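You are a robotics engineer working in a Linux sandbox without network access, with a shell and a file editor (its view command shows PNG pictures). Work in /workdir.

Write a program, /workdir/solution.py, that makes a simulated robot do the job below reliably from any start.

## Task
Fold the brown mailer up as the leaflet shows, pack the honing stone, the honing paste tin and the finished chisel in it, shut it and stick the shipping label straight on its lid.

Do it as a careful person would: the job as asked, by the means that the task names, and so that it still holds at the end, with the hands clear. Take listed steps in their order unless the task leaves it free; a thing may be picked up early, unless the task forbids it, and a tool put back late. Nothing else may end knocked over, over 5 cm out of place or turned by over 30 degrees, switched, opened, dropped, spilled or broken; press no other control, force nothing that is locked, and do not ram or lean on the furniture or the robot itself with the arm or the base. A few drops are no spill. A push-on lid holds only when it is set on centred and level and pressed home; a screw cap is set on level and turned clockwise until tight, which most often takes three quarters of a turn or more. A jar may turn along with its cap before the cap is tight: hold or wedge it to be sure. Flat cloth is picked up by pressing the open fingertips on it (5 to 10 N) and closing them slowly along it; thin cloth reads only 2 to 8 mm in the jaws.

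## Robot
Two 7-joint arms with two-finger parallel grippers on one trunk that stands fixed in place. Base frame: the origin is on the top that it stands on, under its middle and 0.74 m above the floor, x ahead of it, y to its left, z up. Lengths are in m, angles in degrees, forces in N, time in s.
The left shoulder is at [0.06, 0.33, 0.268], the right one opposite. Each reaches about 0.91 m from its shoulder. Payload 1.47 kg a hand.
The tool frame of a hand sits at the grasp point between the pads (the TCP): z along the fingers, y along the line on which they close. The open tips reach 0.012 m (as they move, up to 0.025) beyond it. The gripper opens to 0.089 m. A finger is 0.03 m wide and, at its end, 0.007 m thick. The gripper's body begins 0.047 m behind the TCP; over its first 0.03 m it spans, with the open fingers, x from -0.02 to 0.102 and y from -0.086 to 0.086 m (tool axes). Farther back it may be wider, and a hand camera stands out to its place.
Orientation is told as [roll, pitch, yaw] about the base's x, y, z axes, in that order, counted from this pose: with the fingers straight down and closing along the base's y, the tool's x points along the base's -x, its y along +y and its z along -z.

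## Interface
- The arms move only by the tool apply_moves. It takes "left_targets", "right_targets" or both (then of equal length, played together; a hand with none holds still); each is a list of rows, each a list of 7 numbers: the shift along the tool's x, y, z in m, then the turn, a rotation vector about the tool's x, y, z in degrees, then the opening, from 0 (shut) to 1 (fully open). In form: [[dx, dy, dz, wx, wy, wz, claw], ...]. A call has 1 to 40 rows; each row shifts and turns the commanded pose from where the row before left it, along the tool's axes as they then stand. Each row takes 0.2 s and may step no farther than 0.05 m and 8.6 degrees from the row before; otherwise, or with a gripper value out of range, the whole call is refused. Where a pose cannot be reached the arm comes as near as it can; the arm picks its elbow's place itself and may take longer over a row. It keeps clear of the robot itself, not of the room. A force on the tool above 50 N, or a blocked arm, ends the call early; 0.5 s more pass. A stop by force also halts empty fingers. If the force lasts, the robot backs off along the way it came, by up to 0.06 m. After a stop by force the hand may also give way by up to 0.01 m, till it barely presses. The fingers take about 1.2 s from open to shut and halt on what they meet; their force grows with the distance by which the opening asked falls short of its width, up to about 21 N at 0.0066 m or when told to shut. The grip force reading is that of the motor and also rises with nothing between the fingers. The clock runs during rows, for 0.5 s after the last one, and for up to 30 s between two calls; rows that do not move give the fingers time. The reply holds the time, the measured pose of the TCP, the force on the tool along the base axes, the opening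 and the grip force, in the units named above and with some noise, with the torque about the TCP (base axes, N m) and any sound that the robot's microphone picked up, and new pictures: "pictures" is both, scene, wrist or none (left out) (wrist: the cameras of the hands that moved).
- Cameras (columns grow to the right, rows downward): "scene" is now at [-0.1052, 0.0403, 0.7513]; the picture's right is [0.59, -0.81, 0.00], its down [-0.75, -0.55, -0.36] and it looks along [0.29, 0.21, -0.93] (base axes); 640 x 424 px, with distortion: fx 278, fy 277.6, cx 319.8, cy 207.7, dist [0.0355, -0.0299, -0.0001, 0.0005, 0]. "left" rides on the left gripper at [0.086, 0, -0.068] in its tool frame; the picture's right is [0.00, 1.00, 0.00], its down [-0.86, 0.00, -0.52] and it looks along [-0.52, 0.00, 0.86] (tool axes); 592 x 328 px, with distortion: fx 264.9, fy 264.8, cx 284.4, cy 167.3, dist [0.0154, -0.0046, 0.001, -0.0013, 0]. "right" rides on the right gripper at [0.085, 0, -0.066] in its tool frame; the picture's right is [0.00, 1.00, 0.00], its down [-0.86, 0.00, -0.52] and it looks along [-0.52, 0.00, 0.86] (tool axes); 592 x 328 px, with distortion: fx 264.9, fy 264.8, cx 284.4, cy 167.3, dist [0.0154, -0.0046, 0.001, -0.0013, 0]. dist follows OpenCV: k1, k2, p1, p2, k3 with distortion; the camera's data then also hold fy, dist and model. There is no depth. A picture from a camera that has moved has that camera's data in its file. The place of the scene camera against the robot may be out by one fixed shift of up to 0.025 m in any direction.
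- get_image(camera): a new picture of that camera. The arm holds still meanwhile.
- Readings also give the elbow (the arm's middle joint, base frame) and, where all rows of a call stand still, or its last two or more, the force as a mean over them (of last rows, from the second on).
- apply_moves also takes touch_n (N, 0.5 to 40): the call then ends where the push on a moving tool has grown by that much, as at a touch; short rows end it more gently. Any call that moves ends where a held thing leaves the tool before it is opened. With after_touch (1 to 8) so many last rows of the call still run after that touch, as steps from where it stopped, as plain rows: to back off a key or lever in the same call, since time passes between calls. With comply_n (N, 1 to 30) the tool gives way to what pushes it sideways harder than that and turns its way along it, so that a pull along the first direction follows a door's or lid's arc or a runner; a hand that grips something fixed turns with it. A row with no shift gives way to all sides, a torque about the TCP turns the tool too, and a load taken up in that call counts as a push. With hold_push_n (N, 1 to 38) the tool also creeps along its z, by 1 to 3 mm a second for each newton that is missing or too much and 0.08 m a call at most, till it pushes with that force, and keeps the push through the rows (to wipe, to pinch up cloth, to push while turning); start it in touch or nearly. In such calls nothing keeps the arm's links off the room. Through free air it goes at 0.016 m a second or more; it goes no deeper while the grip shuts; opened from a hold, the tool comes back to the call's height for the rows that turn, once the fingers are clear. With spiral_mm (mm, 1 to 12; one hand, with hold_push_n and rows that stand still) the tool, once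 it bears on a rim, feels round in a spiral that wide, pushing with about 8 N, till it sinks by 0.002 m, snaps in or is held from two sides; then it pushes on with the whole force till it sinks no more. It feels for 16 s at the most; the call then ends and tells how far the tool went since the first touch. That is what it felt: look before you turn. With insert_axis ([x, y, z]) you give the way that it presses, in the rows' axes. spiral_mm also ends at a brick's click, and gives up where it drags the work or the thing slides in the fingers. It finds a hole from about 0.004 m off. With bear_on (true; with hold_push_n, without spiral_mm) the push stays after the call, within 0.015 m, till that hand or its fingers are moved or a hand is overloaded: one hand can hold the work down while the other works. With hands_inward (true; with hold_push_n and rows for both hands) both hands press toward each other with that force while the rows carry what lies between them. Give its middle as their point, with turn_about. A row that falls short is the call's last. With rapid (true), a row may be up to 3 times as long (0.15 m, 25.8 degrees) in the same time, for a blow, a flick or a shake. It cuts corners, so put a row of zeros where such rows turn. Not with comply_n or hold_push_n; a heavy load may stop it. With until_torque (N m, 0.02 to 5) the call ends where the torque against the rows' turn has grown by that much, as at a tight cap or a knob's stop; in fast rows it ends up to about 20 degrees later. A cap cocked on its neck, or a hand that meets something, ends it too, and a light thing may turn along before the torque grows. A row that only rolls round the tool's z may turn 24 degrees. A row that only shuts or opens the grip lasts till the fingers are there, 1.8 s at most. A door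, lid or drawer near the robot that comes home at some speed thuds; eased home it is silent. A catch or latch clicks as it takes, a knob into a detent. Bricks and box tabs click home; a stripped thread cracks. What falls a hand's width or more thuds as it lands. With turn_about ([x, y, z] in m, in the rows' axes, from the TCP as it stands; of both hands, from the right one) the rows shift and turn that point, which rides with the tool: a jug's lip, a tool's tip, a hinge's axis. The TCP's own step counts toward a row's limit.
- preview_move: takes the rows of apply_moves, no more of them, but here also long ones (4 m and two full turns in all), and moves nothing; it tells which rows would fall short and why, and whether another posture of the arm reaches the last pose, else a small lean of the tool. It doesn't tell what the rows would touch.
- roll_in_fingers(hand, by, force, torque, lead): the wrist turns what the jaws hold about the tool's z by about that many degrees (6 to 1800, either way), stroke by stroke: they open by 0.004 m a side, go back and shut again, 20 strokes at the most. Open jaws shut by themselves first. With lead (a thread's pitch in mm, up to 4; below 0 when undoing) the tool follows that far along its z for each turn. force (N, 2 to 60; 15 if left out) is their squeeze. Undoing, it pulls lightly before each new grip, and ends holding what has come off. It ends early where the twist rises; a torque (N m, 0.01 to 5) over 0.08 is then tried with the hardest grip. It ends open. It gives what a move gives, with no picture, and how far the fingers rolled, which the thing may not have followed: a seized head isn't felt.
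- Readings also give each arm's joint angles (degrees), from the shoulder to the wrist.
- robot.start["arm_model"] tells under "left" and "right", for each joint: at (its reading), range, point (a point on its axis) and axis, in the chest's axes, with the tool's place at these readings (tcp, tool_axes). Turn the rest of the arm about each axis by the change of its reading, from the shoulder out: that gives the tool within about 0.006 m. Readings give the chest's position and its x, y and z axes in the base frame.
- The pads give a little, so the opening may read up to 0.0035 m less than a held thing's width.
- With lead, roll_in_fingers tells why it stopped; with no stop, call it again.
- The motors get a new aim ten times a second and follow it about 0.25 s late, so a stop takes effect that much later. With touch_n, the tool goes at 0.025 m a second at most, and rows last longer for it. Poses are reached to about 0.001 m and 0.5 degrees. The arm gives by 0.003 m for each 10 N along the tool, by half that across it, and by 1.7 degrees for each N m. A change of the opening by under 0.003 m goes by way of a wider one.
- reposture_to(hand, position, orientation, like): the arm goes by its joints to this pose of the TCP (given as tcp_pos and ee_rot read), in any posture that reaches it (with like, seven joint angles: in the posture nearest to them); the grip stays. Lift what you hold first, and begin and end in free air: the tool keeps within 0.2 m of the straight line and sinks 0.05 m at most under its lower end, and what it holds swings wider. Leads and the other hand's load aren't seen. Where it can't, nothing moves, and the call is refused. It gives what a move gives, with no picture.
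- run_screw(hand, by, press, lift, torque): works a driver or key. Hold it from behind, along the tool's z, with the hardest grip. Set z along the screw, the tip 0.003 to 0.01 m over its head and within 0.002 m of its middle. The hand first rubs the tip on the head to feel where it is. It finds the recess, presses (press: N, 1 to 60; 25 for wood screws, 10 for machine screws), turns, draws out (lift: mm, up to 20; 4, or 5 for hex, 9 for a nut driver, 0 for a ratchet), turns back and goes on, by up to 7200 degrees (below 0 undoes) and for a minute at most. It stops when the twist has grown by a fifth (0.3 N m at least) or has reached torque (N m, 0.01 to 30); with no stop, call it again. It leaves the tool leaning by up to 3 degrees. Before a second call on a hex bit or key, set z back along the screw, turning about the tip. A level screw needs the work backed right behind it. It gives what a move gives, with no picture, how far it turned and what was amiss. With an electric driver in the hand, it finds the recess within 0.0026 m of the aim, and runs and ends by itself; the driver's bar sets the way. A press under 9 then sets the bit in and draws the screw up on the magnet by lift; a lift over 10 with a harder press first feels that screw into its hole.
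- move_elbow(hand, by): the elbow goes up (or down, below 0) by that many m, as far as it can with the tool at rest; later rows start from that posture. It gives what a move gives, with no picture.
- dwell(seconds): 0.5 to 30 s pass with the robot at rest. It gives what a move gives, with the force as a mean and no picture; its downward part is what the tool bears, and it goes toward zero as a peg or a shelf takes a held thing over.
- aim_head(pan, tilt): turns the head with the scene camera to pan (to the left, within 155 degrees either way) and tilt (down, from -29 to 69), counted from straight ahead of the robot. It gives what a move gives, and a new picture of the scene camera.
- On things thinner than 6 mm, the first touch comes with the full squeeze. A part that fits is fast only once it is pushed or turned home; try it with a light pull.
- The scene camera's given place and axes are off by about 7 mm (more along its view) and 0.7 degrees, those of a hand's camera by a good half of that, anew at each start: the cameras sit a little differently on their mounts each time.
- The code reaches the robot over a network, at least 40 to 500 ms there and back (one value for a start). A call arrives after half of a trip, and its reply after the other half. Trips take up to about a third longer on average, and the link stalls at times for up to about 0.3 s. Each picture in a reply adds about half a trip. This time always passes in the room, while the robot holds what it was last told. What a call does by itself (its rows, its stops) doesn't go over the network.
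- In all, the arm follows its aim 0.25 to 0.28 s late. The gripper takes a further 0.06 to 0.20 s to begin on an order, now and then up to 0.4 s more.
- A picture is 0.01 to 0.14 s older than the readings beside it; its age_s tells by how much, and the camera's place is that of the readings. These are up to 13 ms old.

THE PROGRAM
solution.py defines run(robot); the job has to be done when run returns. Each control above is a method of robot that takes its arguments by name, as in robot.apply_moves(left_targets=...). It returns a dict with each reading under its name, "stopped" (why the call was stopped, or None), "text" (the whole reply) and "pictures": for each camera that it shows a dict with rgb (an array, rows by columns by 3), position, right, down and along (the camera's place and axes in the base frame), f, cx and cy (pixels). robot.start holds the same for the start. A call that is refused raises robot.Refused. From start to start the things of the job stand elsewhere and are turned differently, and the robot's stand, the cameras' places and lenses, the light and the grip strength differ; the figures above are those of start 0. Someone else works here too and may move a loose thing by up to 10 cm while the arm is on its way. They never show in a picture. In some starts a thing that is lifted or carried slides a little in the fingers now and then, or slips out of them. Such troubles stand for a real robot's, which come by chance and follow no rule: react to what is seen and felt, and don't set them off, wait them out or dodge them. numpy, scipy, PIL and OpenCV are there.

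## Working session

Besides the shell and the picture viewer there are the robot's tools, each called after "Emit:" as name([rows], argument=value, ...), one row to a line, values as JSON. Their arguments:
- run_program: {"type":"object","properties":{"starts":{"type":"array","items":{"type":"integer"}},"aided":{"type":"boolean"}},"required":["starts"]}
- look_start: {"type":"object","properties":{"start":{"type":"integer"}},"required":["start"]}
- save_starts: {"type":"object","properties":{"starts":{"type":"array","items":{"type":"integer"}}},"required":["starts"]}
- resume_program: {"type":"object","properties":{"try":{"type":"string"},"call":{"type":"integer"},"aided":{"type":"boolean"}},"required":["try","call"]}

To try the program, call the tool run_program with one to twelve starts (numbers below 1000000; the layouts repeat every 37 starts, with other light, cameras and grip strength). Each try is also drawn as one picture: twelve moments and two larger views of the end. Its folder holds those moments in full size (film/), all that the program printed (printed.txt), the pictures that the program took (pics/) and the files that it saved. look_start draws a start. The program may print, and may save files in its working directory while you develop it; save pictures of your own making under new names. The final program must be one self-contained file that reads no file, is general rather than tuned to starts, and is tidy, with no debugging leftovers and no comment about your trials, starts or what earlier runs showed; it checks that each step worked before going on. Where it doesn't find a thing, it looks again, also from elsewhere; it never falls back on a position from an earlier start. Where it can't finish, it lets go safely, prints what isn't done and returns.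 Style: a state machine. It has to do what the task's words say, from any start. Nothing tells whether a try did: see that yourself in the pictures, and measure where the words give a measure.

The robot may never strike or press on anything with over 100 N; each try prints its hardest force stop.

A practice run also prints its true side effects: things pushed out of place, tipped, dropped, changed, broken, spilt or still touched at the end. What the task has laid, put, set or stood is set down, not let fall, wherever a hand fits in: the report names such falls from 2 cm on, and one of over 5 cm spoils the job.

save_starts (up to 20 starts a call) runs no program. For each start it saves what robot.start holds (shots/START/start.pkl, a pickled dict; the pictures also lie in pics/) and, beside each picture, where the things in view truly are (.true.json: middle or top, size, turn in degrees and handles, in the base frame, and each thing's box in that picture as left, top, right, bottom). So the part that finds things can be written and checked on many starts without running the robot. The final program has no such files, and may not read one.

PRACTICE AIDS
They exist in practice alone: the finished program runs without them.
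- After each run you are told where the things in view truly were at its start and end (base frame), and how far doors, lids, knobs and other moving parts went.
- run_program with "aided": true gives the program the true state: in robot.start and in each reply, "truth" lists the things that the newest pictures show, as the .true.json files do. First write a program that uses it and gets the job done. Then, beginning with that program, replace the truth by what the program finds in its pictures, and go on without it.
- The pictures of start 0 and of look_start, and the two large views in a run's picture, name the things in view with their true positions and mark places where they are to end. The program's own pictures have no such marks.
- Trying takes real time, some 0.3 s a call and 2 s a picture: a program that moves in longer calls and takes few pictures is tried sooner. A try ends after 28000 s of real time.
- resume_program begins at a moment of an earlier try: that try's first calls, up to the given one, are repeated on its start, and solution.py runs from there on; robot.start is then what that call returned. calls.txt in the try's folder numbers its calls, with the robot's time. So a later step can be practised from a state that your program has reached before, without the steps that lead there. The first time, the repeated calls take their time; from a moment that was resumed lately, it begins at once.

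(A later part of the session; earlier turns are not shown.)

```bash
cd /workdir; cat dev.py tools/fake.py tools/last.sh v/dbg.py tools/layouts.py
```

```text
"""dev harness: loads src/*.py into one namespace, adds logging + truth"""
import sys, glob, time, pickle, os
for f in sorted(glob.glob('/workdir/src/*.py')): exec(compile(open(f).read(),f,'exec'),globals())
np.set_printoptions(precision=4,suppress=True,linewidth=220)
TRUTH={};REC=[]
class Spy:
    def __init__(s,robot):
        s._r=robot;REC.append(('start',{},{a:b for a,b in robot.start.items() if a not in('pictures','truth','text')}));s.start=robot.start;s.Refused=robot.Refused;s.n=0;s.take(robot.start);s.quiet=False
    def take(s,rep):
        for t in rep.get('truth') or []: TRUTH[t['name'].replace('brown mailer ','')]=t
    def __getattr__(s,name):
        f=getattr(s._r,name)
        def g(**k):
            s.n+=1;rep=f(**k);s.take(rep);REC.append((name,k,{a:b for a,b in rep.items() if a not in('pictures','truth','text')}));pickle.dump(REC,open('rec.pkl','wb'))
            fr=sys._getframe(1);names=[]
            while fr:
                if fr.f_code.co_name not in('call','play','together','move','shift','run','<lambda>','<module>','g') and ('/workdir' in fr.f_code.co_filename or 'solution' in fr.f_code.co_filename): names.append(f'{fr.f_code.co_name}:{fr.f_lineno}')
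                fr=fr.f_back
            hs=[h for h in HANDS if h+'_targets' in k or k.get('hand')==h or np.linalg.norm(rep.get(h+'_wrist_force',0))>2.5]
            extra=[l for l in rep['text'].split('\n') if not l.startswith(('left_','right_','time_s','chest','head','left joints','right joints','truth'))]
            ex=' | '.join(extra).replace("the force on the tool changed by as much as was asked; the commanded pose now lies on the row's line, as far along as the tool got",'touch')[:230]
            o=f"#{s.n} {rep.get('time_s',0):.0f}s {'<'.join(names[:2])} {name if name!='apply_moves' else ''}"
            for h in hs: o+=f" {h[0]}{np.round(np.array(rep[h+'_tcp_pos'])*1e3,1)} F={rep[h+'_wrist_force']} w={rep[h+'_gripper_width']*1e3:.1f}"+(f" T={rep[h+'_ft_torque']} q={np.round(rep[h+'_joint angles']).astype(int)}" if VERB[0] else '')+(f" ELBOW{rep[h+'_elbow'][2]:.2f}" if rep[h+'_elbow'][2]<0.3 else '')
            if rep.get('truth'):
                T=rep['truth'];o+=' '+str({SHORT(t['name']):t['now'] for t in T if 'now' in t and abs(t['now'])>0.9})+str([(t['centre'],t['yaw'],t['tilt']) for t in T if t['name']=='brown mailer'])
            print(o,ex);return rep
        return g
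VERB=[0]
def SHORT(n): return n.replace('brown mailer ','').replace('right ','+').replace('left ','-').replace(' wall','')
def log(): sys.stdout=open('log.txt','w',buffering=1)
def true_box():
    t=TRUTH['brown mailer'];R=turn(UP,t['yaw']-90);return vec(t['centre'][0],t['centre'][1],0),R[:,0],R[:,1]
def start_no(): return int(os.getcwd().split('start')[-1].split('_')[0].split('/')[0])
def ang(n): return TRUTH[n]['now']
TNAME={'front':'front wall','back':'back wall','lid':'lid','tuck':'tuck flap'}
for _s,_n in((1,'right'),(-1,'left')):
    for _k,_v in(('front ear','front ear'),('back ear','back ear'),('outer','outer wall'),('top','wall top'),('inner','inner wall'),('wing','lid wing')): TNAME[_k,_s]=_n+' '+_v
def true_mailer(things,old=None):
    T={t['name'].replace('brown mailer ',''):t for t in things}
    b=T.get('brown mailer')
    folds=dict(old.folds) if old else {}
    for k,v in TNAME.items():
        if v in T: folds[k]=T[v]['now']
    if b is None and old is None: return None
    x0=[*b['centre'][:2],b['yaw']-90] if b else [*old.centre[:2],old.facing]
    def res(p):
        m=Mailer(p[:2],p[2],folds);o=[(p[0]-x0[0])*(1 if b else .01),(p[1]-x0[1])*(1 if b else .01),(p[2]-x0[2])*(.001 if b else 1e-5)]
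        for k,v in TNAME.items():
            if v in T:
                R,sh=m.frame(PANELS[k][0]);out=R@PANELS[k][2];d=vec(*T[v]['pivot'])-(R@PANELS[k][1]+sh)
                if PANELS[k][0]=='base' or k[0] in('top','inner'): o+=list(d[:2])
                else: ax=np.cross(out,R[:,2]);o+=list((d-ax*(d@ax))[:2]*0.5)
        return o
    p=optimize.least_squares(res,x0,x_scale=[.001,.001,.3]).x
    return Mailer(p[:2],p[2],folds)
EDGE=[.405,.432,.48,.489,.426,.399,.372,.48,.354,.474,.489,.387,.435,.48,.381,.372,.435,.354,.399,.351,.411,.387,.381,.489,.432,.375,.36,.432,.369,.423,.441,.429,.351,.471,.432,.408,.42]
YMIN=[.72-.005*v for v in (226,255,277,213,232,305,305,228,242,274,265,262,226,305,305,228,305,232,270,320,300,320,230,305,305,305,232,262,222,305,262,222,305,228,228,262,228)]
def table_of(n): n%=37;return vec(EDGE[n],YMIN[n]+.01,YMIN[n]+1.2)
def item_of(t): return Item(t['name'],(t['centre'][0],t['centre'][1],max(0,t['centre'][2]-SIZES[t['name']][2]/2-.0005)),t['yaw'])
class Saving:
    def begin(s,name):
        n=s.rig.robot.n+getattr(s,'n0',0);print('STEP',name,'after call',n)
        d={k:v for k,v in s.__dict__.items() if k not in('rig',)};d['_rig']=(s.rig.aim,s.rig.grip,s.rig.loaded,s.rig.load,{k:v for k,v in s.rig.reply.items() if k!='pictures'})
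        d['tries']={**s.tries,name:s.tries[name]-1};d['n0']=n
        try: os.makedirs('states',exist_ok=True);pickle.dump(d,open(f'states/{n}.pkl','wb'))
        except Exception as e: print('nosave',e)
    @classmethod
    def load(c,robot,run,n):
        s=c.__new__(c);d=pickle.load(open(f'/workdir/runs/{run}/states/{n}.pkl','rb'));rg=d.pop('_rig');robot.start={**rg[4],**robot.start}
        s.__dict__.update(d);s.rig=Rig(robot);s.rig.aim,s.rig.grip,s.rig.loaded,s.rig.load=rg[:4]
        if s.box: s.note_obstacles()
        return s
class Aided(Saving,Job):
    """uses the truth; takes the pictures that the real program will have"""
    MOST_TRIES=2
    def snap(s,*cams):
        for c in cams:
            rep=s.rig.call('get_image',camera=c);things=rep['truth'];s.box=true_mailer(things,s.box)
            for t in things:
                if t['name'] in ITEMS and (t['name'] in s.items or not s.places): s.items[t['name']]=item_of(t)
                if t['name']=='shipping label':
                    s.label=(vec(*t['centre']),t['yaw']-90);s.label_truth=t
                    if not s.places: s.feeder=s.label
            SHOTS.append((s.rig.robot.n,c,{k:v for k,v in s.rig.reply.items() if k not in('pictures','truth','text')},things,getattr(s,'note',None)))
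        pickle.dump(SHOTS,open('shots.pkl','wb'))
    def look(s,expected=None):
        s.note=('look',s.box.centre,s.box.facing,s.box.folds,expected,dict(s.busy))
        if expected: s.box=s.box.folded(expected)
        s.snap('scene',*HANDS);s.note_obstacles();return s.box
    def find(s,name,hand):
        s.note=('find',name,hand);s.snap(hand,'scene',other(hand));s.note_obstacles();return s.items[name]
    def find_label(s,hand):
        s.note=('label',hand);s.snap(hand,'scene',other(hand));t=s.label_truth
        print('   label',(s.box.local(vec(*t['centre']))*1e3).round(0),t['yaw']-90-s.box.facing,t['tilt'],t['foot_top_z']);return s.label
    def survey(s):
        rig=s.rig;s.table=table_of(start_no());s.box=true_mailer(rig.robot.start['truth'])
        rig.call('aim_head',pan=0,tilt=69)
        rig.keep_off(np.array([(x,y,.09) for x in np.arange(0,.5,.04) for y in np.arange(-.8,.8,.04)]))
        s.note=('survey',)
        for hand in sorted(HANDS,key=lambda h:-side_of(h)*rig.pose(h)[0][1]):
            rig.travel(hand,view(vec(.2,.48*side_of(hand),0),25*side_of(hand),.46,38));s.snap(hand)
        s.snap('scene')
        for hand in HANDS:
            k=side_of(hand);c=s.box.at(-.04,0)
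            for b,d,sl in ((-25,.36,40),(100,.36,25),(40,.3,25)):
                try: rig.travel(hand,view(c,b*k,d,sl));s.snap(hand)
                except Failed as e: print('view',e)
            s.stand_by(hand)
        s.look();t=time.process_time();s.plan_places();print('PLAN',round(time.process_time()-t,1),s.front_side,s.base_lean,s.label_side,plan_text(s))
SHOTS=[]
def plan_text(s): return ' '.join(f"{k if isinstance(k,str) else k[1]}({v[0].centre[0]:.2f},{v[0].centre[1]:.2f},{v[0].facing:.0f},s{v[1]},{s.costs[k]:.2f})" for k,v in s.places.items())
for _c in (Mailer,Item): _c.__module__='dev'
"""kinematic stand-in for the robot: checks routes and plans on all layouts"""
import sys;sys.path.insert(0,'/workdir');sys.path.insert(0,'/workdir/tools')
import os;os.environ['OMP_NUM_THREADS']='1';os.environ['OPENBLAS_NUM_THREADS']='1'
from dev import *
import json,traceback
def truth(s):
    T={}
    for f in sorted(glob.glob(f'/workdir/shots/{s}/pics/*.true.json')):
        d=json.load(open(f))
        for t in (d if isinstance(d,list) else d.get('things',d)): T[t['name']]=t
    return T
LAB={1:(.15,.5,0),2:(.1,.55,10),7:(.2,.55,-10),8:(.08,.52,0),34:(.1,.55,20)}
class Fake:
    def __init__(s,n):
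        s.start=pickle.load(open(f'/workdir/shots/{n}/start.pkl','rb'));s.arm={h:Arm(h,s.start) for h in HANDS};s.q={h:np.radians(s.start[h+'_joint angles']) for h in HANDS}
        s.cmd={h:tuple(a[0] for a in s.arm[h].chain(s.q[h][None])[:2]) for h in HANDS};s.w={h:.089 for h in HANDS};s.t=0;s.n=0;s.start={**s.start,**s.rep()};s.worst=[1,1]
    def rep(s,stopped=None):
        r={'stopped':stopped,'text':''};s.n+=1
        for h in HANDS:
            p,R=s.cmd[h];r.update({h+'_tcp_pos':p,h+'_ee_rot':Rotation.from_matrix(R@HOME_AXES.T).as_euler('xyz',degrees=True),h+'_gripper_width':s.w[h],h+'_wrist_force':[0,0,0],h+'_joint angles':np.degrees(s.q[h])})
        return r
    def apply_moves(s,**k):
        names=[];fr=sys._getframe(1);L={}
        while fr: names.append(fr.f_code.co_name);L[names[-1]]=fr.f_locals;fr=fr.f_back
        part=1;stop=None
        if 'touch_n' in k:
            if 'press' in names: part=.6
            elif 'pry' in names: part=.8 if 'floor' not in L['pry'] else 0.01
            elif 'set_down' in names or 'press_label' in names: part=.7
        for h in HANDS:
            rows=k.get(h+'_targets')
            if not rows: continue
            s.t+=.2*len(rows)*(1 if 'touch_n' not in k else 1.5)/(2 if len(k.get(other(h)+'_targets',[])) else 1)+.8
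            if part<1: rows=rows[:int(len(rows)*part)];stop='changed by as much as was asked'
            P=[];p,R=s.cmd[h]
            for r in rows:
                assert np.linalg.norm(r[:3])<=.05 and np.linalg.norm(r[3:6])<=8.6 and 0<=r[6]<=1,(r,names)
                p=p+R@r[:3];R=R@Rotation.from_rotvec(np.radians(r[3:6])).as_matrix();P.append((p,R));s.w[h]=max(r[6]*SPAN,.003)
                if r[6]==0 and 'take' in names: s.w[h]=SIZES[L['take']['name']][1]
            if P: s.q[h]=s.arm[h].follow(s.q[h],P)[-1];s.cmd[h]=P[-1]
        return s.rep(stop)
    def move_elbow(s,hand,by):
        a=s.arm[hand];q=a.natural(s.cmd[hand][0][None],s.cmd[hand][1][None])[0][0];q[6]=np.clip(s.q[hand][6]+wrap(q[6]-s.q[hand][6],2*np.pi),-3.05,3.05);s.q[hand]=a.follow(q,[s.cmd[hand]])[-1];s.t+=2;s.elbows=getattr(s,'elbows',0)+1;return s.rep()
class Dry(Job):
    MOST_TRIES=2
    def begin(s,name): s.steps.append(name)
    def look(s,expected=None):
        if expected: s.box=s.box.folded(expected)
        s.note_obstacles();return s.box
    def find(s,name,hand): s.note_obstacles();return s.items[name]
    def find_label(s,hand):
        if s.label_state!='on its feeder' or len(s.rig.load[hand]): s.label=(s.box.at(*LABEL_SPOT,LID_TOP),s.box.facing)
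        return s.label
    def recover(s):
        print('   ',s.n,s.steps[-1],[f.name+':'+str(f.lineno) for f in traceback.extract_tb(sys.exc_info()[2])][1:4]);raise SystemExit
    def survey(s):
        T=truth(s.n);rig=s.rig;s.table=table_of(s.n);b=T['brown mailer'];s.box=Mailer(b['centre'],b['yaw']-90);s.items={k:item_of(T[k]) for k in ITEMS}
        t=T.get('shipping label');s.label=s.feeder=(vec(*t['centre']),t['yaw']-90) if t else (vec(*LAB[s.n][:2],.075),LAB[s.n][2])
        rig.keep_off(np.array([(x,y,.09) for x in np.arange(0,.5,.04) for y in np.arange(-.8,.8,.04)]))
        for hand in sorted(HANDS,key=lambda h:-side_of(h)*rig.pose(h)[0][1]): rig.travel(hand,view(vec(.2,.48*side_of(hand),0),25*side_of(hand),.46,38))
        for hand in HANDS:
            k=side_of(hand);c=s.box.at(-.04,0)
            for b,d,sl in ((-25,.36,40),(100,.36,25),(40,.3,25)):
                try: rig.travel(hand,view(c,b*k,d,sl))
                except Failed as e: print('view',s.n,hand,b)
            s.stand_by(hand)
        t=time.process_time();s.plan_places();print(s.n,f'{time.process_time()-t:.0f}s',s.front_side,s.base_lean,s.label_side,plan_text(s),flush=True)
        if '-p' in sys.argv: raise SystemExit
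def one(n):
    f=Fake(n);j=Dry(f);j.n=n;j.steps=[];t=time.process_time()
    try: j.run();print('    ok',n,f'{f.t:.0f}s robot, {time.process_time()-t:.0f}s cpu, elbows',getattr(f,'elbows',0),[x[1][-5:] for x in j.steps if x[0]=='shift_aside'],flush=True)
    except SystemExit: sys.stdout.flush()
    except Exception: print(n,traceback.format_exc()[-900:],flush=True)
if __name__=='__main__':
    import multiprocessing as mp
    ns=[int(a) for a in sys.argv[1:] if a[0]!='-'] or range(37)
    with mp.Pool(2) as p: p.map(one,ns,1)
#!/bin/bash
# usage: last.sh [run-prefix] [from-line]
cd /workdir; p=${1:-$(ls runs | tail -1 | cut -c1-3)}; [ "$p" = - ] && p=$(ls runs | tail -1 | cut -c1-3)
for d in runs/${p}_*; do echo "== $d"; python3 tools/short.py $d/log.txt ${2:-1} ${W:-230}; done
import sys;sys.path.insert(0,'/workdir/tools')
from fake import *
f=Fake(8);j=Dry(f);j.feeder=(vec(.1,.55,.075),0)
about=spatial.cKDTree(np.vstack([TRUNK,LEAFLET]))
stage,side=eval(sys.argv[1]),int(sys.argv[2])
box,feet,moments=stage_poses(stage,side,1,1)
for pose in eval(sys.argv[3]):
    print(pose);R=turn(UP,pose[2]);c=vec(*pose[:2],0)
    for m in moments:
        o='';B=[]
        for h,(p,A,g) in m.items():
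            a=j.rig.arms[h];q,off=a.natural((c+R@p)[None],(R@A)[None]);b=a.balls(q,g);B.append(b);C,r=b
            gaps=about.query(C[0,:-6])[0]-r[:-6]
            o+=f" {h[0]} q{np.degrees(q[0]).round().astype(int)} back{(C[0,16:,0]-r[16:]).min():.2f} wr{np.linalg.norm(C[0,16]-SHOULDER[h]):.2f} gap{gaps.min():.3f}@{gaps.argmin()} |"
        print(o,balls_gap(*B).round(3) if len(B)>1 else '')
import sys; sys.path.insert(0,'/workdir')
from lib1 import *
import glob
half=np.array([(124.5,0),(124.5,105),(121,105),(121,145),(105,162),(66,162),(66,105),(63,108),(63,171),(58,178),(55,239),(-55,239),(-58,178),(-63,171),(-63,108),(-66,105),(-66,162),(-105,162),(-121,145),(-121,105),(-125,97),(-140,125),(-178,151),(-222,151),(-243,97),(-243,92),(-290,92),(-300,80),(-300,0)])/1000
OUT=np.vstack([half,half[::-1]*[1,-1]])
def truth(s):
    T={}
    for f in sorted(glob.glob(f'/workdir/shots/{s}/pics/*.true.json')):
        d=json.load(open(f))
        for t in (d if isinstance(d,list) else d.get('things',d)): T[t['name']]=t
    return T
if __name__=='__main__':
    res=0.005;W,H=300,150;tiles=[]
    for s in range(37):
        p=loadpic(f'shots/{s}/pics/000_scene.png')
        im=ortho(p,(0.62,0.72,0),(0,-1,0),(-1,0,0),W,H,res)[:,:,::-1].copy()
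        px=lambda X:np.round(np.stack([(0.72-X[...,1])/res,(0.62-X[...,0])/res],-1)).astype(np.int32)
        T=truth(s)
        def rect(c,l,w,yaw,col):
            R=rot('z',yaw)[:2,:2];P=np.array([[1,1],[1,-1],[-1,-1],[-1,1]])*[l/2,w/2]@R.T+c[:2];cv2.polylines(im,[px(P)],True,col,1)
        m=T.get('brown mailer')
        if m: cv2.polylines(im,[px(OUT@rot('z',m['yaw']-90)[:2,:2].T+m['centre'][:2])],True,(0,255,255),1)
        for n in('honing stone','honing paste tin','finished chisel'):
            if n in T: rect(T[n]['centre'],*T[n]['size'][:2],T[n]['yaw'],(255,0,255))
        if 'shipping label' in T:
            t=T['shipping label'];c=np.array(t['centre'])-0.033*rot('z',t['yaw']-90)[:,0];rect(c,.12,.118,t['yaw'],(0,0,255))
        for c,r in(((-.014,0),.055),((.06,.33),.06),((.06,-.33),.06)): cv2.circle(im,tuple(int(v) for v in px(np.array(c))),int(r/res),(255,255,0),1)
        for x in(0.3,0.4,0.5): cv2.line(im,(0,int((0.62-x)/res)),(8,int((0.62-x)/res)),(255,255,255),1)
        cv2.putText(im,str(s),(10,14),0,0.5,(0,255,0),1);tiles.append(im)
        print(s,m and (m['centre'][:2],m['yaw']-90),T.get('shipping label') and (T['shipping label']['centre'][:2],T['shipping label']['yaw']))
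    while len(tiles)%5: tiles.append(tiles[0]*0)
    cv2.imwrite('v/a.png',np.vstack([np.hstack(tiles[i:i+5]) for i in range(0,len(tiles),5)]))
```

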